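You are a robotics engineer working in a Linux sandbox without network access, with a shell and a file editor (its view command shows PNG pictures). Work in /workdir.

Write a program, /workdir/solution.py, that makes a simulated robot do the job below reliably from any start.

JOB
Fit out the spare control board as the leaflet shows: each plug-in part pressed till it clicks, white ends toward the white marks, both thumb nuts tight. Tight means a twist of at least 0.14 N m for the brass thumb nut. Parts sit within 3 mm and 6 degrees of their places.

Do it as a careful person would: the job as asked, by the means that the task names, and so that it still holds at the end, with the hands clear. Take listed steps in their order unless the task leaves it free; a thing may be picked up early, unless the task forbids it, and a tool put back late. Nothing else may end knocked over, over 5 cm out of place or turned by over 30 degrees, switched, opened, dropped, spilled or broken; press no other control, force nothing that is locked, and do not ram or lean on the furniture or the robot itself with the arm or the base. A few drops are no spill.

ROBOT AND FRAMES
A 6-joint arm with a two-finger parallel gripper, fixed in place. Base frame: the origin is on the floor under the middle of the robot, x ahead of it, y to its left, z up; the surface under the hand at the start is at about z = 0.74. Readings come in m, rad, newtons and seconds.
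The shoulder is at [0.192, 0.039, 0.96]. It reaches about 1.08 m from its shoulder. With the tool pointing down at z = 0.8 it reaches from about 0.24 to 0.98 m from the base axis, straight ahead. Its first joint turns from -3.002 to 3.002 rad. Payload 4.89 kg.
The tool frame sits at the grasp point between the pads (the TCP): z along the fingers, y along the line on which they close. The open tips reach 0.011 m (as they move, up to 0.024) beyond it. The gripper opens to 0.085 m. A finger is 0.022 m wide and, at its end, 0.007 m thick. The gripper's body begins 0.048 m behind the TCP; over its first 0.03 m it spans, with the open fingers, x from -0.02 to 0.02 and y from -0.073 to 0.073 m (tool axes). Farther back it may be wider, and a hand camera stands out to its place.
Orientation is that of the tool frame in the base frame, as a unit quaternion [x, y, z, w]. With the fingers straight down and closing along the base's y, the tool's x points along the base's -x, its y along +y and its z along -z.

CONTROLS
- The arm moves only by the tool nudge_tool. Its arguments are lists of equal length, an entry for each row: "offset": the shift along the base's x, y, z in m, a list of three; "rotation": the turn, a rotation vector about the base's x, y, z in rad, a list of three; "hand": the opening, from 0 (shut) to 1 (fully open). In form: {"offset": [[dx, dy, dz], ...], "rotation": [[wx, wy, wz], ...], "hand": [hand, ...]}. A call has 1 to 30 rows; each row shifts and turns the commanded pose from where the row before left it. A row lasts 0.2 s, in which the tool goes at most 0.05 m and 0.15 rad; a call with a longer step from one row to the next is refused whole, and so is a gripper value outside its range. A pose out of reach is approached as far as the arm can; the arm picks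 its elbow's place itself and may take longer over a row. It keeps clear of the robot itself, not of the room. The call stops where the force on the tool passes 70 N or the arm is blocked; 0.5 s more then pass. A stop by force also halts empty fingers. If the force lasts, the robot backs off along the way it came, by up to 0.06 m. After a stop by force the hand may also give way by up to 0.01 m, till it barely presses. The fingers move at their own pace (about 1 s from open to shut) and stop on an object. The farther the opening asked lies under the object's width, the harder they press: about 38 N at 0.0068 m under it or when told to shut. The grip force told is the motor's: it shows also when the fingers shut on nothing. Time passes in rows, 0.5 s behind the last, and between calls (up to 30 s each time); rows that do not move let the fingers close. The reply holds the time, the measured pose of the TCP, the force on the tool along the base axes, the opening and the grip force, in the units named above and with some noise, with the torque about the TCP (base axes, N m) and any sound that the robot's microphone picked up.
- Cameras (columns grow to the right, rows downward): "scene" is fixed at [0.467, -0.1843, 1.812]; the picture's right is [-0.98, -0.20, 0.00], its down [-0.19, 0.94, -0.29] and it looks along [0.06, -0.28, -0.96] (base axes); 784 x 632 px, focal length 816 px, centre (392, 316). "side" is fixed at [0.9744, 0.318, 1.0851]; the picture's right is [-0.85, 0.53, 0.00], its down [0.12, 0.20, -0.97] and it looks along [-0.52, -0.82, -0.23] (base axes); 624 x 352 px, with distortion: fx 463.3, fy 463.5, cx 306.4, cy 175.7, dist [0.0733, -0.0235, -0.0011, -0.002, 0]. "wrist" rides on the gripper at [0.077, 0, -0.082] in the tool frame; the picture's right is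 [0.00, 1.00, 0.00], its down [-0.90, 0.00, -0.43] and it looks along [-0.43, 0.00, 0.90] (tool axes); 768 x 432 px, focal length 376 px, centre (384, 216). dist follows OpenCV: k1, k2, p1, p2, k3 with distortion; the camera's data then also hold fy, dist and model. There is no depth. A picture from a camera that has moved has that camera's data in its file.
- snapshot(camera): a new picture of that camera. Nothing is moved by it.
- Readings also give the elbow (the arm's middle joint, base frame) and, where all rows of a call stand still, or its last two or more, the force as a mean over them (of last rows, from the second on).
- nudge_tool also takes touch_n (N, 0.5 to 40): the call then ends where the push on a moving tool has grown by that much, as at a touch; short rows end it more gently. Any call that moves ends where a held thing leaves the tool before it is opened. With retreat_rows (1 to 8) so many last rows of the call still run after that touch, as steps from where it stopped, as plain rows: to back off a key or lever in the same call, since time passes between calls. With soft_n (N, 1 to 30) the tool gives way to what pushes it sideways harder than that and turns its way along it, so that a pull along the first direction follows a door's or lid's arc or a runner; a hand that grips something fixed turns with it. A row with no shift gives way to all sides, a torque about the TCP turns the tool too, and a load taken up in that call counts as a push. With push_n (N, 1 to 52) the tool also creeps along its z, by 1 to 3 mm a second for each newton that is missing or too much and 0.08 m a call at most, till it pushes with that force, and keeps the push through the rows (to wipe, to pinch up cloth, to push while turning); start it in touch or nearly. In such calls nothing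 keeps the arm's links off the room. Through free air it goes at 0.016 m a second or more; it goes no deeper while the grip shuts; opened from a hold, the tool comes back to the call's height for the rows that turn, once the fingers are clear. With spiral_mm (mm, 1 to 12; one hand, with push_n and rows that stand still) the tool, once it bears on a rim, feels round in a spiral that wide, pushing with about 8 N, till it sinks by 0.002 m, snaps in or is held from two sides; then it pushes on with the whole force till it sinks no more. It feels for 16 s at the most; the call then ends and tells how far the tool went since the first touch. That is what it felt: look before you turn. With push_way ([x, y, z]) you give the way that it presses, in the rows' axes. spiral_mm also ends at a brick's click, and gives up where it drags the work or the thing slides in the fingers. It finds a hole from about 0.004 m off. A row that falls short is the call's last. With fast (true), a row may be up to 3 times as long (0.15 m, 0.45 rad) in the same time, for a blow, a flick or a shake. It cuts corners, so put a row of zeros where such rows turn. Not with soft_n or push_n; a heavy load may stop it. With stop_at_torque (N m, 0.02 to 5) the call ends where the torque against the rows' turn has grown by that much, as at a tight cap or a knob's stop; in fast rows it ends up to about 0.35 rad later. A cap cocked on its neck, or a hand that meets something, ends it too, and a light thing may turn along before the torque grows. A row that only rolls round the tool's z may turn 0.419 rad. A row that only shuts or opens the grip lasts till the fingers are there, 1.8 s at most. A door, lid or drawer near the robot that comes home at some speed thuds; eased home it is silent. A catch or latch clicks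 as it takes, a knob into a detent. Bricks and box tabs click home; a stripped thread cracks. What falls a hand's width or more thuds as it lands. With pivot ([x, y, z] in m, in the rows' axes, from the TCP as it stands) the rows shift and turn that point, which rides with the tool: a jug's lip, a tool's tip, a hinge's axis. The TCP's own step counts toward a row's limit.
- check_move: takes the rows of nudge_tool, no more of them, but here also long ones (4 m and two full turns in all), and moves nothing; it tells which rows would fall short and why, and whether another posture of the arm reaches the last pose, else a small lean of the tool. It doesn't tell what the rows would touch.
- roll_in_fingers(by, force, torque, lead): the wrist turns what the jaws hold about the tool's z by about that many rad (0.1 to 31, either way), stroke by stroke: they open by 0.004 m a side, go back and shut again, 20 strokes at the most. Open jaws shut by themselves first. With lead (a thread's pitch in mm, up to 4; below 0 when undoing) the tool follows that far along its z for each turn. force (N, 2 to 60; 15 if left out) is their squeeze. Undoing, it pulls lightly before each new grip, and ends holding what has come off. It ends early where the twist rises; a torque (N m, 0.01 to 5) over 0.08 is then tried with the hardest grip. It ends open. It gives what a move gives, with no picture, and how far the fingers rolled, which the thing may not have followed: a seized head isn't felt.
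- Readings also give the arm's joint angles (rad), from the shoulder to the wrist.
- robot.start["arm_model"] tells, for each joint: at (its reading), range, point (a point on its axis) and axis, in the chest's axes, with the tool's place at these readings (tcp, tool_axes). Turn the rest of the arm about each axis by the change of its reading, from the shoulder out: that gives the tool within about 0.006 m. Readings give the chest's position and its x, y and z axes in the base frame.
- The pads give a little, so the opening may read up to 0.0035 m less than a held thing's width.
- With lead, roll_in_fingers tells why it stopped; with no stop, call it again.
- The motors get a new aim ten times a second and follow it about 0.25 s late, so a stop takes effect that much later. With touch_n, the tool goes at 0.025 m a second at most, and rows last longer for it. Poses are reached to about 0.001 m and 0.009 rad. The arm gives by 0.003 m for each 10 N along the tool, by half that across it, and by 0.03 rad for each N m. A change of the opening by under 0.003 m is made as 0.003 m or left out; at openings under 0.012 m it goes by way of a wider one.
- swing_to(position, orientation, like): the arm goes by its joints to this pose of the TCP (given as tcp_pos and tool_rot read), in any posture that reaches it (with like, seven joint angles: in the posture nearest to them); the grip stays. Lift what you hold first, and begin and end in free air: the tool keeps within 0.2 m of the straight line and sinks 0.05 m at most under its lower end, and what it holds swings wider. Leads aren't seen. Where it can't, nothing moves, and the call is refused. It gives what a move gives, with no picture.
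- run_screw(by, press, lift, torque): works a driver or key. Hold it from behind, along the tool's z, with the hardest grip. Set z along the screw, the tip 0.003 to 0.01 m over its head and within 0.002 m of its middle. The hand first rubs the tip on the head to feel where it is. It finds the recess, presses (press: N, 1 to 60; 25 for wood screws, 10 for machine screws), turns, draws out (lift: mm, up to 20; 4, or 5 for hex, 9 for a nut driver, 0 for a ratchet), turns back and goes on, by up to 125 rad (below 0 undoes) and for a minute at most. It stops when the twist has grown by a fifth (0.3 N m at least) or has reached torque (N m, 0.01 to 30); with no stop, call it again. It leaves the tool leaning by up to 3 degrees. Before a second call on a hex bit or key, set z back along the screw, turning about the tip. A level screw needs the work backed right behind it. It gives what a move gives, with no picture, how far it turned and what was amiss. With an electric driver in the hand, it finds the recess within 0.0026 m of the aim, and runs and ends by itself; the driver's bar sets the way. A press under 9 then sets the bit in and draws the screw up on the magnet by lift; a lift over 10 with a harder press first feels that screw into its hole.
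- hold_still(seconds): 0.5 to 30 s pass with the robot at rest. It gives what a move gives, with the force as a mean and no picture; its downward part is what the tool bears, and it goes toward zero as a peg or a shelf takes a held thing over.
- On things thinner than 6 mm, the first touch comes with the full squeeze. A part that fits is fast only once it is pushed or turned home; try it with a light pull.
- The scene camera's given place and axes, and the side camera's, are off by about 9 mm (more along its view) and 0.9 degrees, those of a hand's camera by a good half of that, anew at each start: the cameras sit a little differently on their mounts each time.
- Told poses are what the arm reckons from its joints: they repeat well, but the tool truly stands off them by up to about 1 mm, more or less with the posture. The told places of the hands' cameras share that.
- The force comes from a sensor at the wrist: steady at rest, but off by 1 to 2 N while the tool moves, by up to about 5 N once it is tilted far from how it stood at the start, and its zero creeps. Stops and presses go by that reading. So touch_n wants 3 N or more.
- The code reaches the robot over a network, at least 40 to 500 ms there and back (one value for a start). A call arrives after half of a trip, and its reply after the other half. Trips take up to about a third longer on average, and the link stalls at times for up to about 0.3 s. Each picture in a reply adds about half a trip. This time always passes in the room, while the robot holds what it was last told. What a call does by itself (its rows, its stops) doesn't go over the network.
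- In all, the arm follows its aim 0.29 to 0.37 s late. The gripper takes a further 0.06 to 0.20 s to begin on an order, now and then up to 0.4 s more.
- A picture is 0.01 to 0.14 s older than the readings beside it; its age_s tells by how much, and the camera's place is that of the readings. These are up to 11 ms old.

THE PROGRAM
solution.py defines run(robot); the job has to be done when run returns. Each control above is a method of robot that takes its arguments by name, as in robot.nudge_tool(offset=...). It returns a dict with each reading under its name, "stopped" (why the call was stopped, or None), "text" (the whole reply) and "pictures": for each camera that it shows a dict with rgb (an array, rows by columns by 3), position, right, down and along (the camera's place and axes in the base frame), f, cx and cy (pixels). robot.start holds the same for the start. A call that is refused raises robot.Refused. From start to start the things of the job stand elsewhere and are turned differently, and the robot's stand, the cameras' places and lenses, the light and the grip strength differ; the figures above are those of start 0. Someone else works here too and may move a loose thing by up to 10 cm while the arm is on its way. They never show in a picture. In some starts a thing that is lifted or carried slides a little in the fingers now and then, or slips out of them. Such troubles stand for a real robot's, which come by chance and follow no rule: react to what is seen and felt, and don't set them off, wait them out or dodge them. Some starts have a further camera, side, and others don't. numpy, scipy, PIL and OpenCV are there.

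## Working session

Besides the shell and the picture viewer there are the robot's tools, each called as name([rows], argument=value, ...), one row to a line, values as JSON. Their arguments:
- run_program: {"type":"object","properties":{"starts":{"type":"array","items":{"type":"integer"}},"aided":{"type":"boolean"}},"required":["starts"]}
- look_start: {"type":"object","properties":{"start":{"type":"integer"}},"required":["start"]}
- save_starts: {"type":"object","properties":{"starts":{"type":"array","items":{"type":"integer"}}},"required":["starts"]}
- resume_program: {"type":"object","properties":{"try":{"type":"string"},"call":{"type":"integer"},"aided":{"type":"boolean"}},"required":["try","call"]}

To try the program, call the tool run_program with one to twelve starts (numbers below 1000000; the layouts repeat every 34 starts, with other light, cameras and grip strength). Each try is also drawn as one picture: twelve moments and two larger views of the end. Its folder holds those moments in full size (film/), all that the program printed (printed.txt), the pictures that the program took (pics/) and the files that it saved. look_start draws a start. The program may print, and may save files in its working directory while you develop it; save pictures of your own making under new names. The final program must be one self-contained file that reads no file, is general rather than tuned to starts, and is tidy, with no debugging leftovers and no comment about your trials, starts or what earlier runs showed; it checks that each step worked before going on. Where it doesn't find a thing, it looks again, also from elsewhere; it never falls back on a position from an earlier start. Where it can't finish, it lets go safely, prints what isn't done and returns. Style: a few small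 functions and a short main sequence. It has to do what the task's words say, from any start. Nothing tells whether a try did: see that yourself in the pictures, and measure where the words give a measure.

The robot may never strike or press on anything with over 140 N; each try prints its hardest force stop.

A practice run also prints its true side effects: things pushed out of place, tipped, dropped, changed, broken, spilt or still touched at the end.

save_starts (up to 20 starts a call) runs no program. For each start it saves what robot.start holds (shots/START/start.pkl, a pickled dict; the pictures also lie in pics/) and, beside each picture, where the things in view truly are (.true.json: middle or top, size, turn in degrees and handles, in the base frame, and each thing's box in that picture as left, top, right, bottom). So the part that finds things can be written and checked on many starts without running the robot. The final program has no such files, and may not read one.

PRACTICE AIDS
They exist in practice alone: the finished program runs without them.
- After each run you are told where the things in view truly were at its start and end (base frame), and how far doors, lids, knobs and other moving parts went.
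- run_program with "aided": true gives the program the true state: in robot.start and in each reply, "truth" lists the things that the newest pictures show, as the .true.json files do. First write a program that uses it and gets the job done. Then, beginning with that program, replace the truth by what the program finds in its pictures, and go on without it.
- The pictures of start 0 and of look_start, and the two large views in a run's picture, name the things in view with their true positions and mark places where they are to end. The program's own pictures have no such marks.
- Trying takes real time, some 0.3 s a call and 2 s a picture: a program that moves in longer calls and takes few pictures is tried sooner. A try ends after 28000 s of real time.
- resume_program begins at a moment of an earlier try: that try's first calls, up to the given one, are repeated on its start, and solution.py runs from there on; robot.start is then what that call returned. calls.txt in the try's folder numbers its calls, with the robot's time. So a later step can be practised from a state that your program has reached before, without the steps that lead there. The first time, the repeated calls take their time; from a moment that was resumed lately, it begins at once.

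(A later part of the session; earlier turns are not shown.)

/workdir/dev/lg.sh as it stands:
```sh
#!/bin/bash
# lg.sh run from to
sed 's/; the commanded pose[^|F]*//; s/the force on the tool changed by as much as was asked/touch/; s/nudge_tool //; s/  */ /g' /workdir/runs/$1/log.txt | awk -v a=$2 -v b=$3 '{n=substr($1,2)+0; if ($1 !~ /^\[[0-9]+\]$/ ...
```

```bash
cd /workdir && dev/lg.sh 027_start25 0 470 | grep -v "close_in\|seat shift\|grip w\|stopped in row" | grep -i "driver\|cal \|fixtures\|survey\|reach\|cloth" | cut -c1-150 | head -60
```

```text
[18] cal True base [ 190.3 -703.2 -742.2] fingers [-0.3 -0. -0.2] mount [-0.6 5. 1.4] cpu 5
[48] survey 15 0
[48] fixtures [([-1.0, 175.0], -1), ([-240.0, -5.0], 0), ([279.0, 14.0], -1)] cpu 25
[48] cloths [(array([395., 23., 0.]), array([589., 195., 80.]))]
[111] fit stepper driver at [-216.3 133.8 8.4] tilt 95 merit 3.43 off 2 TRUE steppe d[-0.9 1.2 -0.3] tilt 96
[114] inspect NO stepper driver [-290. 191. 7.]
[121] fit stepper driver at [ 35.3 -131.3 8.4] tilt 95 merit 3.62 off 3 TRUE steppe d[-0.4 1. -0.7] tilt 96
[127] fit stepper driver at [-102.2 122.3 8.4] tilt 96 merit 3.78 off 2 TRUE steppe d[-1.2 0.7 -0.1] tilt 96
[134] fit stepper driver at [300.7 130.1 27.9] tilt 180 merit 1.44 off 11 TRUE vented d[ 7.3 -115.2 0. ] tilt 0
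[136] inspect NO stepper driver [276. -1. 21.]
[142] fit stepper driver at [-44.1 -99.9 9.9] tilt 117 merit 0.70 off 8 TRUE brass d[-20. -0.7 -3.4] tilt 0
[142] PLAN stepper driver [ 35. -131. 8.] tilt 95 pick +55 w23+12 -> -39 +12 rest0 [ 70. -170.] tip [2.3 0. 7.4]
[165] fit stepper driver at [ 69.1 -171. 12.8] tilt 0 merit 3.35 off 10 TRUE steppe d[-0.3 1. -0.2] tilt 0
[165] PLAN stepper driver [ 69. -171. 13.] tilt 0 pick +0 w23+12 -> +0 +12 SEAT [-57. 42.] tip [0. 0. 7.9]
[184] PLAN stepper driver [-102. 122. 8.] tilt 96 pick +3 w23+12 -> +3 +12 rest96 [-227. -240.] tip [-5.9 -0. 10.4]
[207] fit stepper driver at [-240.6 -241.1 8.4] tilt 95 merit 4.14 off 3 TRUE steppe d[-0.4 0.7 -1.9] tilt 96
[207] PLAN stepper driver [-241. -241. 8.] tilt 95 pick +65 w23+12 -> -29 +12 rest0 [-240. -240.] tip [1.8 0. 6.6]
[230] fit stepper driver at [-240.8 -240.7 12.8] tilt 0 merit 3.38 off 7 TRUE steppe d[-0.1 0.3 -1.3] tilt 0
[230] PLAN stepper driver [-241. -241. 13.] tilt 0 pick +0 w23+12 -> +0 +12 SEAT [-19. 42.] tip [0. 0. 7.9]
[249] PLAN stepper driver [-216. 134. 8.] tilt 95 pick -6 w23+8 -> -5 +12 rest96 [-227. -240.] tip [-1.5 -0. 0.3]
[271] fit stepper driver at [-241.7 -240.5 8.4] tilt 96 merit 3.98 off 4 TRUE steppe d[-0.6 0.2 -1.9] tilt 96
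[271] PLAN stepper driver [-242. -241. 8.] tilt 96 pick +65 w23+12 -> -29 +12 rest0 [-240. -240.] tip [1.8 0. 6.6]
[294] fit stepper driver at [-240.3 -240.1 12.8] tilt 0 merit 3.43 off 7 TRUE steppe d[-0.6 -0.2 -1.3] tilt 0
[294] PLAN stepper driver [-240. -240. 13.] tilt 0 pick +0 w23+12 -> +0 +12 SEAT [19. 42.] tip [ 0. -0. 7.9]
[313] PLAN stepper driver [301. 130. 28.] tilt 180 pick -20 w23+8 -> +64 +12 rest96 [ 93. -170.] tip [ 4.6 0. 14.2]
[314] out of reach, approached as far as the arm can: row 19 (row 19: joint 3 at its end (1 is at the shoulder) F [-0.2 0.4 -0.1] w 30.8
[314] PRINT stepper driver: the way to it is barred
[316] out of reach, approached as far as the arm can: row 3 (row 3: joint 3 at its end (1 is at the shoulder) F [-0.4 0. -0.4] w 34.8
[322] fit stepper driver at [300.4 129.9 28.8] tilt 179 merit 0.89 off 8 TRUE vented d[ 7.6 -114.9 -0.9] tilt 0
[330] survey 4 0
[337] fit stepper driver at [277.8 -26.4 26.1] tilt 179 merit 1.13 off 26 TRUE vented d[30.2 41.3 1.8] tilt 0
[339] inspect NO stepper driver [260. -45. 21.]
[345] fit stepper driver at [163.1 369.6 10.5] tilt 179 merit 1.41 off 23 TRUE yellow d[-125.1 -217.1 -7.8] tilt 87
[351] fit stepper driver at [303.9 130.6 27.1] tilt 180 merit 0.22 off 9 TRUE vented d[ 4.1 -115.7 0.8] tilt 0
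[353] inspect NO stepper driver [222. 9. 21.]
[359] fit stepper driver at [468.2 228.1 12.8] tilt 179 merit 0.87 off 11 TRUE vented d[-160.2 -213.2 15.1] tilt 0
[365] fit stepper driver at [319.8 33.3 28.5] tilt 0 merit -0.02 off 18 TRUE vented d[-11.8 -18.3 -0.6] tilt 0
[367] inspect NO stepper driver [338. 43. 21.]
[367] PLAN stepper driver [163.1 369.6 10.5] NONE
[367] SHOVE stepper driver [163.1 369.6 10.5] None
[367] PRINT stepper driver: the fingers find no room at it
[376] fit stepper driver at [165.4 370.4 12.8] tilt 179 merit 2.02 off 15 TRUE yellow d[-127.3 -217.9 -10. ] tilt 87
[381] survey 4 0
[384] fit stepper driver at [ 92.3 369.8 12.8] tilt 179 merit 1.81 off 9 TRUE yellow d[ -54.3 -217.3 -10. ] tilt 87
[385] inspect NO stepper driver [ 36. 373. 7.]
[387] inspect NO stepper driver [234. 43. 21.]
[389] inspect NO stepper driver [-174. 117. 7.]
[395] fit stepper driver at [171.2 370. 10.6] tilt 179 merit 1.44 off 16 TRUE yellow d[-133.2 -217.5 -7.8] tilt 87
[401] fit stepper driver at [-232.7 123.9 12. ] tilt 179 merit 0.38 off 8 TRUE steppe d[ -7.1 105.9 -3.6] tilt 96
[407] fit stepper driver at [-16.2 82.9 -1.7] tilt 149 merit 0.07 off 11 TRUE orange d[-19.4 21.6 10.1] tilt 90
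[409] inspect NO stepper driver [-66. 121. 7.]
[439] survey 15 0
[445] fit stepper driver at [-238.5 229.6 8.4] tilt 95 merit 3.48 off 6 TRUE steppe d[-1.3 0.3 -0. ] tilt 96
[445] PLAN stepper driver [-238.5 229.6 8.4] NONE
[445] SHOVE stepper driver [-238.5 229.6 8.4] ('-29', array([8.5, 8.5]), 0, False)
[459] fit stepper driver at [-233.5 234.1 8.4] tilt 96 merit 3.69 off 6 TRUE steppe d[-1.3 0.7 0. ] tilt 90
[459] PLAN stepper driver [-233.5 234.1 8.4] NONE
[459] SHOVE stepper driver [-233.5 234.1 8.4] None
[459] PRINT stepper driver: the fingers find no room at it
[467] fit stepper driver at [-233.7 234.2 8.4] tilt 96 merit 3.75 off 6 TRUE steppe d[-1.1 0.6 0. ] tilt 90
```

```bash
cd /workdir; wc -l src/*.py; cat src/a_geometry.py src/b_models.py
```

```text
   82 src/a_geometry.py
  189 src/b_models.py
  269 src/c_vision.py
  207 src/d_arm.py
  151 src/e_look.py
  111 src/f_parts.py
  139 src/g_bench.py
  146 src/h_plan.py
  255 src/i_work.py
 1549 total
"""Fit out the control board: drivers, processor, relays, fuses, hood and thumb nuts.

Every thing is a small solid model that is fitted to the pictures. Grasps are chosen against a
height map of those models; a part that lies badly is turned over on a free patch of the table.
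Lengths are in mm and angles in degrees; poses are 4x4 matrices in the frame of the board.
"""
from collections import namedtuple
from functools import cached_property, lru_cache
from itertools import product

import cv2
import numpy as np
from numpy.linalg import inv, norm
from scipy.optimize import least_squares
from scipy.spatial.transform import Rotation

X, Y, Z = np.eye(3)
RANDOM = np.random.default_rng(0)


# ---------------------------------------------------------------- geometry

def unit(vectors):
    return vectors / np.maximum(norm(vectors, axis=-1, keepdims=True), 1e-9)


def dot(a, b):
    return (a * b).sum(-1)


def ramp(values, zero, one):
    return np.clip((values - zero) / (one - zero), 0, 1)


def pose(rotation=np.eye(3), place=np.zeros(3)):
    rotation, place = np.asarray(rotation), np.asarray(place)
    result = np.zeros(np.broadcast_shapes(rotation.shape[:-2], place.shape[:-1]) + (4, 4))
    result[..., :3, :3], result[..., :3, 3], result[..., 3, 3] = rotation, place, 1
    return result


def shift(x=0.0, y=0.0, z=0.0):
    return pose(place=np.stack(np.broadcast_arrays(x, y, z), -1))


def spin(axis, degrees):
    return pose(Rotation.from_rotvec(np.multiply.outer(degrees, axis), degrees=True).as_matrix())


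def apply(poses, points):
    return points @ poses[..., :3, :3].swapaxes(-1, -2) + (
        poses[..., None, :3, 3] if poses.ndim > 2 else poses[:3, 3])


def twisted(poses, twist, pivot):
    """The poses shifted by twist[:3] and turned by twist[3:] (rad) about the pivot."""
    turn = Rotation.from_rotvec(twist[..., 3:]).as_matrix()
    return pose(turn, pivot + twist[..., :3] - dot(turn, pivot[..., None, :])) @ poses


def turn_between(a, b):
    """The rotation vector (rad) that takes the orientation of a to that of b."""
    return Rotation.from_matrix(b[..., :3, :3] @ a[..., :3, :3].swapaxes(-1, -2)).as_rotvec()


def angle_between(a, b):
    return np.degrees(norm(turn_between(a, b), axis=-1))


def heading(vector):
    return np.degrees(np.arctan2(vector[..., 1], vector[..., 0]))


def ball_points(count):
    height = 1 - (2 * np.arange(count) + 1) / count
    around = np.arange(count) * np.pi * (3 - 5 ** 0.5)
    across = np.sqrt(1 - height ** 2)
    return np.c_[across * np.cos(around), across * np.sin(around), height]


def lattice(*axes):
    return np.stack(np.meshgrid(*axes, indexing="ij"), -1).reshape(-1, len(axes))


# ---------------------------------------------------------------- solid models

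COLOURS = ("none grey metal hole black white red orange brass yellow green teal blue purple").split()
NONE, GREY, METAL, HOLE, BLACK, WHITE, RED, ORANGE, BRASS, YELLOW, GREEN, TEAL, BLUE, PURPLE = range(14)
DIRECTIONS = ball_points(400)


class Prism:
    """A convex outline drawn up from low to high; with no height it is a printed patch."""

    def __init__(self, outline, low, high, colour, taper=1.0):
        self.colour, self.flat = colour, high == low
        self.bottom = np.c_[outline * taper, np.full(len(outline), low)]
        self.top = np.c_[outline, np.full(len(outline), high + 0.05 * self.flat)]
        self.corners = np.r_[self.bottom, self.top]
        self.sides = unit(np.cross(np.roll(self.top, -1, 0) - self.top, self.top - self.bottom))
        self.normals = np.r_[self.sides, [Z, -Z]]
        self.offsets = np.r_[dot(self.sides, self.top), self.top[0, 2], -low]

    def cast(self, origins, rays):
        """How far along each ray the prism begins, or infinity."""
        slope = np.tensordot(self.normals, rays, (1, -1)) + 1e-12
        reach = (self.offsets - np.tensordot(origins, self.normals, (-1, 1)))
        reach = np.moveaxis(reach + np.zeros(rays.shape[:-1] + (1,)), -1, 0) / slope
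        enter = np.where(slope < 0, reach, -np.inf).max(0)
        leave = np.where(slope > 0, reach, np.inf).min(0)
        return np.where((enter < leave) & (leave > 0), enter, np.inf)

    def edges(self):
        """Each edge as its two ends, the normals of its two faces and whether it is a smooth one."""
        for i, side in enumerate(self.sides):
            j = (i + 1) % len(self.sides)
            yield self.top[i], self.top[j], Z, Z if self.flat else side, False
            if not self.flat:
                yield self.bottom[i], self.bottom[j], -Z, side, False
                yield self.bottom[j], self.top[j], side, self.sides[j], len(self.sides) > 4


def block(x, y, width, depth, low, high, colour):
    outline = np.array([[-1, -1], [1, -1], [1, 1], [-1, 1]]) * [width / 2, depth / 2]
    return Prism(outline + [x, y], low, high, colour)


def disc(x, y, diameter, low, high, colour, sides=12, taper=1.0):
    around = np.arange(sides) * 2 * np.pi / sides
    return Prism(np.c_[np.cos(around), np.sin(around)] * diameter / 2 + [x, y], low, high, colour, taper)


def draw_evenly(weights, count):
    total = np.cumsum(weights + 1e-12)
    return np.searchsorted(total, (np.arange(count) + 0.5) / count * total[-1])


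class Shape:
    """A thing made of prisms, with samples of its edges and of its look from each direction."""

    TELLING = {NONE: 0, GREY: 0.1, METAL: 0.3, WHITE: 2, PURPLE: 4, HOLE: 6}

    def __init__(self, prisms, spacing, samples=64):
        self.prisms, self.spacing, self.samples = prisms, spacing, samples
        self.corners = np.concatenate([prism.corners for prism in prisms])
        self.centre = (self.corners.min(0) + self.corners.max(0)) / 2
        self.radius = norm(self.corners - self.centre, axis=1).max()
        self.colours = np.array([prism.colour for prism in prisms])

    @cached_property
    def edge_samples(self):
        rows = []
        for a, b, first, second, smooth in (e for prism in self.prisms for e in prism.edges()):
            length = norm(b - a)
            count = max(1, int(length / self.spacing))
            if length > 1.9:
                rows += [(a + (b - a) * (i + 0.5) / count, unit(b - a), first, second, smooth,
                          length / count) for i in range(count)]
        return [np.array(column) for column in zip(*rows)]

    def cast(self, origins, rays):
        return np.array([prism.cast(origins, rays) for prism in self.prisms])

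    def edges_seen(self, eye):
        """Points, tangents and lengths of the edge pieces that show from the eye."""
        points, tangents, first, second, smooth, lengths = self.edge_samples
        sight = unit(eye - points)
        facing = np.c_[dot(sight, first), dot(sight, second)] > 0.02
        seen = np.flatnonzero(facing.any(1) & ~(smooth & facing.all(1)))
        lifted = points[seen] + 0.1 * (first + second)[seen]
        seen = seen[np.isinf(self.cast(lifted, sight[seen]).min(0))]
        return points[seen], tangents[seen], lengths[seen]

    @lru_cache(maxsize=None)
    def aspect(self, index):
        """Evenly weighted face and edge samples as seen from one of the DIRECTIONS."""
        way = DIRECTIONS[index]
        across = unit(np.cross(way, [0.3, 0.5, 0.8]))
        plane = np.array([across, np.cross(way, across)])
        outline = (self.corners - self.centre) @ plane.T
        low, high = outline.min(0), outline.max(0)
        origins = self.centre + lattice(*np.linspace(low, high, 40).T) @ plane + way * self.radius
        depths = self.cast(origins, np.broadcast_to(-way, origins.shape))
        depth, colours = depths.min(0), self.colours[depths.argmin(0)]
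        area = np.isfinite(depth) * [self.TELLING.get(c, 1) for c in colours] * np.prod(high - low)
        spots = draw_evenly(area, self.samples)
        points, tangents, lengths = self.edges_seen(self.centre + way * 1e4)
        lengths = lengths * norm(np.cross(tangents, way), axis=1)
        pieces = draw_evenly(lengths, self.samples)
        places = np.r_[origins[spots] - way * np.minimum(depth[spots, None], 1e3), points[pieces]]
        return (np.float32(places.T), np.float32(tangents[pieces].T), colours[spots],
                area.mean(), lengths.sum())


DRIVER_X, RELAY_X, POST_X = (-57, -19, 19, 57), (-22, 18), (-95, 95)
FUSE_X = {RED: 56, BLUE: 83, YELLOW: 110}
PROCESSOR_X, BACK_ROW, FRONT_ROW = -80, 42, -34
PRINT, RIM, SEAT, SHOULDER, STUD, THREAD = 12, 21, 15, 54, 65, 5.3

BOARD = Shape(
    [block(0, 0, 265, 171, 0, 10.4, TEAL), block(0, 0, 250, 156, 10.4, PRINT, GREEN)]
    + [block(x, 0, 20, 24, 0, 3, TEAL) for x in (-142, 142)]
    + [disc(x, 0, 8, 3, 7, METAL) for x in (-143, 143)]
    + [disc(x, y, 6, PRINT, 14, METAL) for x, y in product((-120, 120), (-72, 72))]
    + [block(x, BACK_ROW, 18, 22.5, PRINT, RIM, BLACK) for x in DRIVER_X]
    + [block(x, 25, 18, 6, PRINT, PRINT, WHITE) for x in DRIVER_X]
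    + [block(x, 72, 20.8, 8.4, PRINT, 22, GREEN) for x in DRIVER_X]
    + [disc(x + 13, 14, 5, PRINT, 19, METAL) for x in DRIVER_X]
    + [block(PROCESSOR_X, FRONT_ROW, 21, 48, PRINT, RIM, BLACK),
       block(PROCESSOR_X, -64, 20, 6, PRINT, PRINT, WHITE)]
    + [block(x, FRONT_ROW, 18.3, 21, PRINT, RIM, BLACK) for x in RELAY_X]
    + [block(x, FRONT_ROW, 9.5, 22.5, PRINT, RIM, BLACK) for x in FUSE_X.values()]
    + [block(x, -53, 14, 8, PRINT, PRINT, colour) for colour, x in FUSE_X.items()]
    + [disc(x, BACK_ROW, 10, PRINT, SHOULDER, BRASS) for x in POST_X]
    + [disc(x, BACK_ROW, 5, SHOULDER, STUD, BRASS) for x in POST_X], 4, 250)
MODULE_HOLDER = Shape(
    [block(0, 0, 110, 240, 0, 14, GREY), block(-25.5, -62, 15, 42, 14, 14, BLACK)]
    + [block(x, y, 12.4, 17, 14, 14, BLACK)
       for x, y in ((-26, 85), (26, 85), (-26, 25), (26, 25), (26, -35), (26, -90))], 5, 150)
HOOD_HOLDER = Shape(
    [block(0, 0, 125, 240, 0, 14, GREY), block(29, 0, 10, 190, 14, 21, NONE)]
    + [block(-37.5, y, 2, 15, 14, 14, BLACK) for y in (5, 50, 95)]
    + [disc(-37.5, y, 4, 14, 32, METAL) for y in (-45, -95)], 5, 150)
HOOD = Shape(
    [block(0, 0, 216, 44, 0, 13, TEAL)]
    + [block(x, 0, 6, 26, 13, 13, NONE) for x in range(-66, 67, 12)]
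    + [disc(x, 0, 6, 13, 13, NONE, 8) for x in POST_X], 4, 150)
LEAFLET = Shape(
    [block(0, 148.5, 420, 297, -2, 0, METAL)]
    + [block(100, 47, 106, 71, 0, 0, GREEN),
       Prism(np.array([[-162, 37], [-62, 12], [-39, 62], [-134, 83]]), 0, 0, GREEN)]
    + [block(x, 128, 76, 46, 0, 0, GREEN) for x in (-158, -52, 47)]
    + [block(x, 222, 76, 46, 0, 0, GREEN) for x in (-150, -50, 55, 150)], 10, 200)
LEAFLET_LEAN = 63

DRIVER = Shape([block(0, 0, 12, 16, 0, 6, BLACK), block(0, 0, 16, 22.6, 6, 11.2, BLACK),
                block(0, 0, 16, 22.6, 11.2, 12.7, PURPLE), block(0, 3.1, 14, 15, 12.7, 25.6, METAL),
                block(0, -8.7, 16.8, 5.6, 7, 13, WHITE)], 1.5)
PROCESSOR = Shape([block(0, 0, 15, 41, 0, 6, BLACK), block(0, 0, 20, 48, 6, 11.2, BLACK),
                   block(0, 0, 20, 48, 11.2, 12.8, BLUE), block(0, 8, 15, 18, 12.8, 16, METAL),
                   block(0, -21.8, 21, 5.6, 7.4, 13, WHITE),
                   block(0, -10, 6, 6, 12.8, 14, BLACK)], 2)
RELAY = Shape([block(0, 0, 12, 15, 0, 6, BLACK), block(0, 0, 17, 20, 6, 28, ORANGE)], 1.5)
NUT = Shape([disc(0, 0, 22, 4.5, 13.5, BRASS, 16), disc(0, 0, 22, 0, 4.5, BRASS, 16, 0.7),
             disc(0, 0, 5.8, 13.5, 13.5, HOLE), disc(0, 0, 5.8, -0.05, 0, HOLE)], 1.5)


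def fuse_shape(colour):
    return Shape([block(0, y, 1, 4.8, 0, 6, METAL) for y in (-4.5, 4.5)]
                 + [block(0, 0, 4, 18.4, 6, 16.5, colour), block(0, 0, 5, 19.2, 16.5, 18.5, colour)], 1.2)


def finger_tip(opening):
    """How far the finger tips stand beyond the TCP."""
    return np.sqrt(57.5 ** 2 - (opening / 2 - 5.5) ** 2) - 33


def finger_prisms(opening):
    half, tip = opening / 2, finger_tip(opening)
    parts = ((22, 7.5, tip - 8, tip), (22, 14, tip - 40, tip - 8), (40, 31, -80, tip - 40))
    return [block(0, side * (half + thick / 2), width, thick, low, high, NONE)
            for side in (-1, 1) for width, thick, low, high in parts]


class Thing:
    def __init__(self, shape, place):
        self.shape, self.pose = shape, place

    @property
    def centre(self):
        return apply(self.pose, self.shape.centre)
```

```bash
cd /workdir; cat src/c_vision.py src/d_arm.py
```

```text
# ---------------------------------------------------------------- pictures

HUES = {RED: (2, 9), ORANGE: (21, 9), BRASS: (40, 6), YELLOW: (50, 6), GREEN: (130, 35),
        TEAL: (180, 18), BLUE: (220, 18), PURPLE: (280, 35)}
WARM = (ORANGE, BRASS, YELLOW)


class Camera:
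    def __init__(self, place, focal, middle, size):
        self.pose, self.focal, self.middle, self.size = place, focal, np.array(middle), np.array(size)

    def project(self, points):
        local = apply(inv(self.pose), points)
        return local[..., :2] / np.maximum(local[..., 2:], 1) * self.focal + self.middle

    def depth(self, points):
        return (points - self.pose[:3, 3]) @ self.pose[:3, 2]

    def rays(self, pixels):
        flat = (pixels - self.middle) / self.focal
        return flat @ self.pose[:3, :2].T + self.pose[:3, 2]

    def on_level(self, pixels, height):
        rays = self.rays(pixels)
        return self.pose[:3, 3] + rays * (height - self.pose[2, 3]) / np.minimum(rays[..., 2:], -1e-3)

    def window(self, points, margin=0):
        pixels = self.project(points)
        low = np.clip(pixels.min(0) - margin, 0, self.size).astype(int)
        return low, np.clip(pixels.max(0) + margin + 2, 0, self.size).astype(int)

    def render(self, things):
        """The depth and the colour that the things' models give each pixel."""
        depths = np.full(self.size[::-1], np.inf, np.float32)
        colours = np.zeros(self.size[::-1], np.uint8)
        for thing in things:
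            local = Camera(inv(thing.pose) @ self.pose, self.focal, self.middle, self.size)
            for prism in thing.shape.prisms:
                (left, top), (right, bottom) = local.window(prism.corners)
                pixels = np.moveaxis(np.mgrid[top:bottom, left:right][::-1], 0, -1)
                depth = prism.cast(local.pose[:3, 3], local.rays(pixels))
                nearer = depth < depths[top:bottom, left:right]
                depths[top:bottom, left:right][nearer] = depth[nearer]
                colours[top:bottom, left:right][nearer] = prism.colour
        return depths, colours


class View(Camera):
    """A picture. The mount corrects the camera's told place; the cover hides what lies behind it."""

    def __init__(self, picture, base, mount=np.eye(4), cover=()):
        axes = Rotation.from_matrix(np.transpose([picture[k] for k in ("right", "down", "along")]))
        self.told = base @ pose(axes.as_matrix(), np.multiply(picture["position"], 1000))
        self.rgb = picture["rgb"]
        super().__init__(self.told @ mount, picture["f"], [picture["cx"] - 0.5, picture["cy"] - 0.5],
                         self.rgb.shape[1::-1])
        self.hide(cover)

    def hide(self, cover):
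        self.cover = list(cover)
        self.cover_depth = cv2.erode(self.render(cover)[0], np.ones((7, 7)))

    @cached_property
    def linear(self):
        return cv2.GaussianBlur((np.float32(self.rgb) / 255) ** 2.2, (0, 0), 0.6)

    @cached_property
    def tones(self):
        """Hue, vividness, brightness and coloured glare, judged against the grey of the table."""
        image = cv2.GaussianBlur(np.float32(self.rgb), (0, 0), 0.6)
        _, saturation, value = cv2.split(cv2.cvtColor(image, cv2.COLOR_RGB2HSV))
        grey = (saturation < 0.3) & (value > 50) & (value < 245) & np.isinf(self.cover_depth)
        cast = np.median(image[grey][::7] / value[grey][::7, None], 0) if grey.any() else np.ones(3)
        image = np.minimum(image / np.float32(cast / cast.max()), 255)
        hue, saturation, value = cv2.split(cv2.cvtColor(image, cv2.COLOR_RGB2HSV))
        vivid = ramp(saturation, 0.2, 0.4) * ramp(saturation * value, 8, 20)
        glare = ramp(value, 245, 253) * ramp(saturation, 0.05, 0.15)
        level = np.where(grey, value, np.median(value[grey]) if grey.any() else value)
        level = cv2.resize(cv2.medianBlur(np.uint8(level[::4, ::4]), 31), tuple(self.size))
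        return np.float16([hue, vivid, value / np.maximum(level, 10), glare])

    def likeness(self, colour, crop=np.s_[:, :]):
        """From -1 to 1, how well each pixel goes with the colour."""
        hue, vivid, light, glare = (np.float32(tone[crop]) for tone in self.tones)
        if colour in HUES:
            middle, spread = HUES[colour]
            off = abs((hue - middle + 180) % 360 - 180)
            bleached = 0.75 * glare * (hue > middle) * (hue < 66) * (colour in WARM)
            return 1.7 * np.maximum(vivid * ramp(off, 1.6 * spread, 0.7 * spread), bleached) - 0.7
        if colour == HOLE:
            return 1.6 * ramp(light, 0.7, 0.35) - 0.6
        plain = {BLACK: 1.6 * ramp(light, 0.85, 0.4) - 0.6,
                 WHITE: ramp(light, 1.0, 1.3) - 0.2 - 0.6 * ramp(light, 0.7, 0.4),
                 GREY: ramp(light, 1.1, 0.8) - 0.5}.get(colour, 0)
        return plain * (1 - vivid) - 0.7 * vivid

    @cached_property
    def outlines(self):
        """Thin edges as two maps: their strength times the cosine and sine of twice their angle."""
        image = np.log(cv2.GaussianBlur(np.float32(self.rgb), (0, 0), 0.8) + 25)
        dx, dy = (cv2.Sobel(image, -1, *order, scale=1 / 8) for order in ((1, 0), (0, 1)))
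        double = np.stack([dot(dx, dx) - dot(dy, dy), 2 * dot(dx, dy)])
        size = np.hypot(*double) + 1e-9
        angle = np.arctan2(double[1], double[0]) / 2
        rows, columns = np.indices(size.shape, np.float32)
        crest = np.all([size >= cv2.remap(size, columns + s * np.cos(angle), rows + s * np.sin(angle),
                                          cv2.INTER_LINEAR) for s in (-1, 1)], 0)
        return np.float16(double / size * crest * ramp(np.sqrt(size), 0.015, 0.09))

    def edge_offsets(self, pixels, normals, reach):
        """How far along each normal the nearest clear edge lies, and how clear it is."""
        steps = np.arange(-reach - 1.5, reach + 1.6, 0.5)
        lines = pixels[:, None] + steps[:, None] * normals[:, None]
        beside = normals[:, None, ::-1] * [1, -1]
        profile = sum(cv2.remap(self.linear, np.float32(lines + k * beside), None, cv2.INTER_CUBIC)
                      for k in (-1, 0, 1)) / 3
        slope = norm(profile[:, 2:] - profile[:, :-2], axis=-1)
        slope *= 116 / np.maximum(profile.mean((1, 2)), 0.005)[:, None] ** 0.55
        before, here, after, steps = slope[:, :-2], slope[:, 1:-1], slope[:, 2:], steps[2:-2]
        peak = (here >= before) & (here >= after)
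        best = (here * peak * np.exp(-0.5 * (steps / (0.6 * reach)) ** 2)).argmax(1)
        a, b, c = (values[np.arange(len(best)), best] for values in (before, here, after))
        offsets = steps[best] + 0.25 * np.clip((a - c) / (a - 2 * b + c - 1e-6), -1, 1)
        return offsets, ramp(b, 2, 14) * peak.any(1)


# ---------------------------------------------------------------- fitting models to pictures

FREE, LEVEL, FLAT = (1, 1, 1, 1, 1, 1), (1, 1, 1, 0, 0, 1), (1, 1, 0, 0, 0, 1)
SHIFTS, ACROSS, UP_DOWN = (1, 1, 1, 0, 0, 0), (1, 1, 0, 0, 0, 0), (0, 1, 0, 0, 0, 0)


class Evidence:
    """Rates poses of one shape against the part of one view around some points."""

    def __init__(self, shape, view, around, backdrop=()):
        self.shape, self.view = shape, view
        self.scale = view.focal / max(np.median(view.depth(around)), 50)
        self.low, high = view.window(around, 1.3 * shape.radius * self.scale)
        self.low = np.minimum(self.low, view.size - 3)
        high = np.maximum(high, self.low + 3)
        crop = np.s_[self.low[1]:high[1], self.low[0]:high[0]]
        self.camera = Camera(view.pose, view.focal, view.middle - self.low, high - self.low)
        depth, known = self.camera.render(backdrop)
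        self.depth = np.minimum(depth + 3, view.cover_depth[crop])
        self.depth[[0, -1]] = self.depth[:, [0, -1]] = 0
        self.colours = np.unique(shape.colours)
        layers = [np.minimum(view.likeness(colour, crop),
                             1 - cv2.dilate(np.uint8(known == colour), np.ones((5, 5))) * (colour > METAL))
                  for colour in self.colours]
        self.sharp = np.float16([*view.outlines[:, crop[0], crop[1]], *layers])
        self.layer = np.searchsorted(self.colours, np.arange(len(COLOURS))) + 2
        self.blur(0)

    def blur(self, size):
        sigma = max(size * self.scale, 0.8)
        maps = np.array([cv2.GaussianBlur(layer, (0, 0), sigma) for layer in np.float32(self.sharp)])
        maps[:2] *= 2.5 * np.sqrt(0.8 * sigma)
        self.maps = np.float16(maps)

    def rate(self, poses):
        """The colour and the edge rating of each pose."""
        shape, count = self.shape, self.shape.samples
        local = inv(self.view.pose) @ poses
        eyes = -dot(local[:, :3, :3].swapaxes(1, 2), local[:, None, :3, 3]) - shape.centre
        used, which = np.unique((eyes @ DIRECTIONS.T).argmax(1), return_inverse=True)
        places, tangents, colours, area, length = (
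            np.array(column)[which] for column in zip(*map(shape.aspect, used)))
        local = np.float32(local[:, :3])
        points = local[..., :3] @ places + local[..., 3:]
        flat = points[:, :2] / np.maximum(points[:, 2:], 1)
        u, v = (np.clip(flat[:, i] * np.float32(self.camera.focal) + np.float32(self.camera.middle[i] + 0.5),
                        0, self.camera.size[i] - 1).astype(np.int32) for i in (0, 1))
        cell = v * np.int32(self.camera.size[0]) + u
        shown = points[:, 2] < self.depth.take(cell)
        faces = np.float32(self.maps.take(self.layer[colours] * self.depth.size + cell[:, :count]))
        tangents = local[..., :3] @ tangents
        du, dv = (tangents[:, :2] - flat[..., count:] * tangents[:, 2:]).swapaxes(0, 1)
        edges = (self.maps[0].take(cell[:, count:]) * (dv * dv - du * du)
                 - self.maps[1].take(cell[:, count:]) * 2 * du * dv) / (du * du + dv * dv + 1e-6)
        return np.array([(faces * shown[:, :count]).mean(1) * area / shape.radius ** 2,
                         (edges * shown[:, count:]).mean(1) * length / shape.radius / 5])


def rate(evidence, poses):
    return np.mean([each.rate(poses).sum(0) for each in evidence], 0)


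def distinct(shape, poses, scores, apart, count):
    """Indices of the best poses whose corners lie apart from those of any better one."""
    axes = np.array([Z]) if shape is NUT else np.eye(3)
    corners = apply(poses, shape.centre + np.r_[axes, -axes] * shape.radius * 0.7)
    left, kept = np.argsort(-scores), []
    while len(left) and len(kept) < count:
        kept.append(left[0])
        left = left[norm(corners[left] - corners[left[0]], axis=-1).max(1) > apart]
    return np.array(kept)


def climb(evidence, poses, freedom, stages, axes=np.eye(3)):
    """Improve many poses at once by random steps, from blurred evidence to sharp, keeping the best."""
    shape = evidence[0].shape
    for size, rounds, count in stages:
        for each in evidence:
            each.blur(size)
        scores = rate(evidence, poses)
        tries = max(1, 300 // len(poses))
        for _ in range(rounds):
            spread = size * np.repeat([0.8, 1.2 / shape.radius], 3) * RANDOM.uniform(0.3, 1.5)
            trials = np.tile(poses, (tries, 1, 1))
            twist = (RANDOM.normal(size=(len(trials), 6)) * spread * freedom) @ np.kron(np.eye(2), axes.T)
            trials = twisted(trials, twist, apply(trials, shape.centre[None])[:, 0])
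            rated = np.r_[scores, rate(evidence, trials)]
            best = rated.reshape(tries + 1, -1).argmax(0) * len(poses) + np.arange(len(poses))
            poses, scores = np.r_[poses, trials][best], rated[best]
        kept = distinct(shape, poses, scores, 1.5 * size, count)
        poses, scores = poses[kept], scores[kept]
    return poses, scores


def edge_terms(thing, view, reach, pivot):
    """For each visible edge sample: how a twist about the pivot moves it, its offset and its weight."""
    points, tangents, _ = thing.shape.edges_seen(apply(inv(thing.pose), view.pose[:3, 3]))
    points, tangents = apply(thing.pose, points), tangents @ thing.pose[:3, :3].T
    pixels, depth = view.project(points), view.depth(points)
    u, v = np.clip(pixels, 0, view.size - 1).astype(int).T
    shown = ((pixels > 5) & (pixels < view.size - 6)).all(1) & (depth > 20)
    shown &= view.cover_depth[v, u] > depth
    if not shown.any():
        return np.zeros((0, 6)), np.zeros(0), np.zeros(0)
    points, tangents, pixels = points[shown], tangents[shown], pixels[shown]
    normals = unit(view.project(points + 0.1 * tangents) - pixels)[:, ::-1] * [1, -1]
    slopes = np.stack([dot(view.project(points + 0.01 * axis) - pixels, normals) for axis in (X, Y, Z)], 1) * 100
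    return np.c_[slopes, np.cross(points - pivot, slopes)], *view.edge_offsets(pixels, normals, reach)


def robust_step(slopes, offsets, weights, reach, stiffness, pull=0):
    step = np.zeros(slopes.shape[1])
    for _ in range(5):
        trust = weights / (1 + ((offsets - slopes @ step) / (0.25 * reach)) ** 2)
        step = np.linalg.solve(slopes.T @ (slopes * trust[:, None]) + stiffness,
                               slopes.T @ (trust * offsets) + pull)
    return step


def refine(thing, views, freedom=FREE, reaches=(3, 2, 2), axes=np.eye(3)):
    """Pull the thing's edges onto those in the views, along the free axes only."""
    basis = np.kron(np.eye(2), axes) * np.repeat([1, 1 / thing.shape.radius], 3) * freedom
    for reach in reaches:
        pivot = thing.centre
        slopes, offsets, weights = map(np.concatenate, zip(*(edge_terms(thing, v, reach, pivot) for v in views)))
        step = robust_step(slopes @ basis, offsets, weights, reach, 2 * np.eye(6))
        thing.pose = twisted(thing.pose, basis @ step, pivot)
    return float(np.sum(weights * (abs(offsets) < 1)) / max(len(weights), 20))


def track(thing, view, freedom, backdrop=()):
    """Follow a thing across the view; says how far it has gone, or infinity if it does not show."""
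    axes, before = view.pose[:3, :3], thing.centre
    evidence = [Evidence(thing.shape, view, before + 5 * DIRECTIONS, backdrop)]
    moved = climb(evidence, thing.pose[None], freedom, [(1.2, 3, 1), (0.6, 4, 1)], axes)[0][0]
    guesses = [Thing(thing.shape, thing.pose), Thing(thing.shape, moved)]
    support = np.array([refine(guess, [view], freedom, axes=axes) for guess in guesses])
    if support.max() < 0.33:
        return np.inf
    thing.pose = guesses[np.argmax(support + [0.06, 0])].pose
    return norm(thing.centre - before)


# ---------------------------------------------------------------- room for the hand

WALL = 380
OVERHEAD = Camera(shift(50, -50, 1e5) @ spin(X, 180), 1e5, [750, 550], [1500, 1100])


def hand_down(yaw, pitch=0.0):
    """The fingers pointing down; a positive pitch leans the hand with its camera on the high side."""
    return spin(Z, yaw) @ spin(Y, np.add(pitch, 180))


def lean(poses):
    return np.degrees(np.arccos(np.clip(-poses[..., 2, 2], -1, 1)))


@lru_cache(maxsize=None)
def hand_points(opening):
    """Points on the fingers, and coarser ones on the knuckles, the gripper's body and the camera."""
    prisms = finger_prisms(opening)
    body = [block(0, 0, 40, 130 + opening / 5, -110, -65, NONE), block(62, 0, 70, 36, -125, -62, NONE)]
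    body += [disc(0, 0, 107 if z > -120 else 90, z - 15, z, NONE, 16) for z in range(-82, -190, -30)]
    fingers = Shape(prisms[:2] + prisms[3:5], 2.6)
    coarse = Shape([prisms[2], prisms[5], *body], 14)
    return [np.r_[shape.corners, shape.edge_samples[0]] for shape in (fingers, coarse)]


class Ground:
    """The height map of some things on the bench."""

    def __init__(self, things):
        self.height = np.maximum(OVERHEAD.pose[2, 3] - OVERHEAD.render(things)[0], 0).astype(np.float32)
        self.height[:int(OVERHEAD.project(Y * WALL)[1])] = 2000
        self.widened = {}

    def heights(self, x, y, margin):
        if margin not in self.widened:
            self.widened[margin] = cv2.dilate(self.height, np.ones((2 * margin + 1,) * 2))
        left, back = np.float32(OVERHEAD.on_level(np.zeros(2), 0)[:2])
        return cv2.remap(self.widened[margin], x - left, back - y, cv2.INTER_NEAREST, borderMode=cv2.BORDER_REPLICATE)

    def under(self, points, margin=0):
        """The greatest height within the margin of each point."""
        x, y = (np.float32(points[..., i]).reshape(len(points) if points.ndim > 1 else 1, -1) for i in (0, 1))
        return self.heights(x, y, margin).reshape(points.shape[:-1])[()]

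    def gap(self, poses, points, margin):
        """How far the points, carried by each of the poses, could sink before they meet the ground."""
        points, rows = np.float32(np.c_[points, np.ones(len(points))].T), np.float32(poses).reshape(-1, 4, 4)
        gaps = np.zeros(len(rows))
        for first in range(0, len(rows), 200):
            x, y, z = (rows[first:first + 200, i] @ points for i in range(3))
            gaps[first:first + 200] = (z - self.heights(x, y, margin)).min(1)
        return gaps.reshape(poses.shape[:-2])[()]

    def room(self, poses, opening, margin):
        """How far the hand at each pose could sink before it comes too near to something."""
        fingers, body = hand_points(round(opening))
        return np.minimum(self.gap(poses, fingers, margin), self.gap(poses, body, margin + 6) - 2.5)


# ---------------------------------------------------------------- the arm

class Arm:
    """The robot, with poses in the bench's frame."""

    def __init__(self, robot):
        self.robot, self.reply = robot, robot.start
        self.base, self.mount, self.fingers = shift(z=-740), np.eye(4), np.eye(4)
        self.aim, self.opening, self.load, self.clicks = self.pose, 85, None, 0
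        model = robot.start["arm_model"]
        joints = np.add(model["point"], robot.start["chest position"]) * 1000
        side, along = np.array(model["axis"][1]), np.array(model["tool_axes"][2])
        hand = np.subtract(model["tcp"], model["point"][5]) * 1000
        self.shoulder, self.offset = joints[0], (joints[5] - joints[0]) @ side
        self.upper, self.fore = (norm(np.cross(joints[b] - joints[a], side)) for a, b in ((1, 3), (3, 4)))
        self.hand_length, self.wrist_length = hand @ along, norm(np.cross(hand, along))
        self.lens = inv(self.pose) @ View(robot.start["pictures"]["wrist"], self.base).told

    @property
    def pose(self):
        rotation = Rotation.from_quat(self.reply["tool_rot"]).as_matrix()
        return self.base @ pose(rotation, np.multiply(self.reply["tcp_pos"], 1000)) @ self.fingers

    @property
    def width(self):
        return self.reply["gripper_width"] * 1000

    def rebase(self, origin):
        self.base, self.aim = inv(origin) @ self.base, inv(origin) @ self.aim

    def posture(self, poses):
        """For tool poses: the joint angles (rad) and points along the forearm and the wrist."""
        local = inv(self.base) @ poses
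        x, z = local[..., :3, 0], local[..., :3, 2]
        centre = local[..., :3, 3] - self.hand_length * z - self.shoulder
        radius = np.maximum(norm(centre[..., :2], axis=-1), self.offset)
        pan = np.radians(heading(centre)) - np.arcsin(self.offset / radius)
        out = np.stack([np.cos(pan), np.sin(pan), 0 * pan], -1)
        side = np.cross(Z, out)
        link = unit(np.cross(z, side))
        wrist = centre - self.wrist_length * link
        ahead, up = dot(wrist, out), wrist[..., 2]
        stretch = (ahead ** 2 + up ** 2 - self.upper ** 2 - self.fore ** 2) / (2 * self.upper * self.fore)
        elbow = np.arccos(np.clip(stretch, -1, 1))
        lift = np.arctan2(ahead, up) - np.arctan2(self.fore * np.sin(elbow), self.upper + self.fore * np.cos(elbow))
        angles = [pan, lift, elbow, lift + elbow + np.arctan2(link[..., 2], dot(link, out)),
                  np.arccos(np.clip(dot(z, side), -1, 1)), np.arctan2(dot(np.cross(x, link), z), -dot(link, x))]
        points = np.stack([centre, wrist, wrist - self.offset * side], -2) + self.shoulder
        return np.stack(angles, -1), apply(self.base, points)

    def slack(self, poses, ground):
        """Roughly how many rad each pose is from a joint's stop, the robot's stand or the ground."""
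        angles, points = self.posture(poses)
        joints = np.minimum(angles - [-2.9, -0.5, 0.22, 0, 0.45, -2.95], [2.9, 1.9, 2.65, 4.3, 2.45, 2.95] - angles)
        off_stand = norm((poses - self.base)[..., :2, 3], axis=-1) - 330
        off_ground = ground.gap(pose(place=points), np.zeros((1, 3)), 60).min(-1) - 75
        return np.minimum(joints.min(-1), np.minimum(off_stand, off_ground) / 100)

    def reaches(self, poses, ground):
        return self.slack(poses, ground) > 0

    def follow(self, poses, **options):
        """Go through the poses, a row for each; says whether nothing stopped the hand."""
        for first in range(0, len(poses), 30):
            aims = np.array([self.aim, *poses[first:first + 30]])
            rows = inv(self.base) @ aims @ inv(self.fingers)
            self.reply = self.robot.nudge_tool(
                offset=(np.diff(rows[:, :3, 3], axis=0) / 1000).tolist(),
                rotation=turn_between(rows[:-1], rows[1:]).tolist(),
                hand=[self.opening / 85] * (len(rows) - 1), **options)
            self.aim = aims[-1]
            self.clicks += "snap" in self.reply["text"]
            if self.reply["stopped"] or "out of reach" in self.reply["text"]:
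                self.aim = self.pose
                return False
        return True

    def line(self, start, goal, step=45.0):
        count = int(max(norm((goal - start)[:3, 3]) / step, angle_between(start, goal) / 8)) + 1
        share = np.arange(1, count + 1)[:, None] / count
        twist = np.r_[(goal - start)[:3, 3], turn_between(start, goal)]
        return list(twisted(start, share * twist, start[:3, 3]))

    def move(self, goal, step=45.0, **options):
        return self.follow(self.line(self.aim, goal, step), **options)

    def grip(self, opening):
        self.opening = float(np.clip(opening, 0, 85))
        self.follow([self.aim] * 2)

    def close_in(self, goal, way, distances):
        """Come warily to the goal from along the way, leg by leg, making up for the joints' lag."""
        return all(self.move(self.aim @ inv(self.pose) @ shift(*way * distance) @ goal, 3, touch_n=6)
                   for distance in distances)

    def feel(self, way, distance):
        """Sink against the way till something is touched; says whether it was."""
        return not self.move(shift(*way * -distance) @ self.aim, 1, touch_n=3.5)

    def press(self, force, **options):
        """Push straight down with that force; says how far the hand has sunk."""
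        before = self.pose[2, 3]
        self.follow([self.aim] * 10, push_n=force, push_way=[0, 0, -1], **options)
        self.aim = self.pose
        return before - self.pose[2, 3]

    def crossing(self, start, goal):
        """Poses that lead round the robot from start to goal and keep the last joint off its stops."""
        ends = np.array([start, goal])
        pan, roll = self.posture(ends)[0][:, [0, 5]].T
        tilts = unit(np.cross(ends[:, :3, 2], Z)) * np.radians(lean(ends))[:, None]
        yaws = heading(-(Rotation.from_rotvec(-tilts).as_matrix() @ ends[:, :3, :3])[:, :, 0])
        yaws[1] -= 360 * np.round((np.diff(yaws) - np.degrees(np.diff(pan - roll)))[0] / 360)
        pivot = apply(self.base, self.shoulder) * [1, 1, 0]
        spokes = ends[:, :3, 3] - pivot
        bearings = np.unwrap(np.radians(heading(spokes)))
        table = np.c_[norm(spokes[:, :2], axis=1), bearings, spokes[:, 2], yaws, tilts]
        length = max(norm(spokes[1] - spokes[0]) / 40,
                     (abs(yaws[1] - yaws[0]) + np.degrees(norm(tilts[1] - tilts[0]))) / 8.4)
        while True:
            rows = np.linspace(*table, int(length) + 2)
            places = pivot + np.c_[rows[:, 0] * np.cos(rows[:, 1]), rows[:, 0] * np.sin(rows[:, 1]), rows[:, 2]]
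            if norm(np.diff(places, axis=0), axis=1).max() < 48:
                return pose(Rotation.from_rotvec(rows[:, 4:]).as_matrix(), places) @ hand_down(rows[:, 3])
            length += 1

    def travel(self, goal, ground, headroom=30):
        """Rise, cross over and sink to the goal, as low as the ground allows."""
        start, best = self.aim, None
        for level in (0, 60, 80, 100, 125, 150, 190, 240, 300, 360):
            across = self.crossing(*(shift(z=max(level - end[2, 3], 0)) @ end for end in (start, goal)))
            room = ground.room(across, max(self.width, self.opening), 10).min()
            if self.load is not None:
                room = min(room, ground.gap(across, self.load, 15).min())
            merit = min(room, headroom) - 30 * (~self.reaches(across, ground)).mean()
            if best is None or merit > best[0]:
                best = merit, across
            if merit >= headroom:
                break
        across = best[1]
        return self.follow([*self.line(start, across[0], 25), *across[1:], *self.line(across[-1], goal, 25), goal])

    def look(self):
        hand = Thing(Shape(finger_prisms(self.width), 2), self.pose)
        return View(self.robot.snapshot(camera="wrist")["pictures"]["wrist"], self.base, self.mount, [hand])
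```

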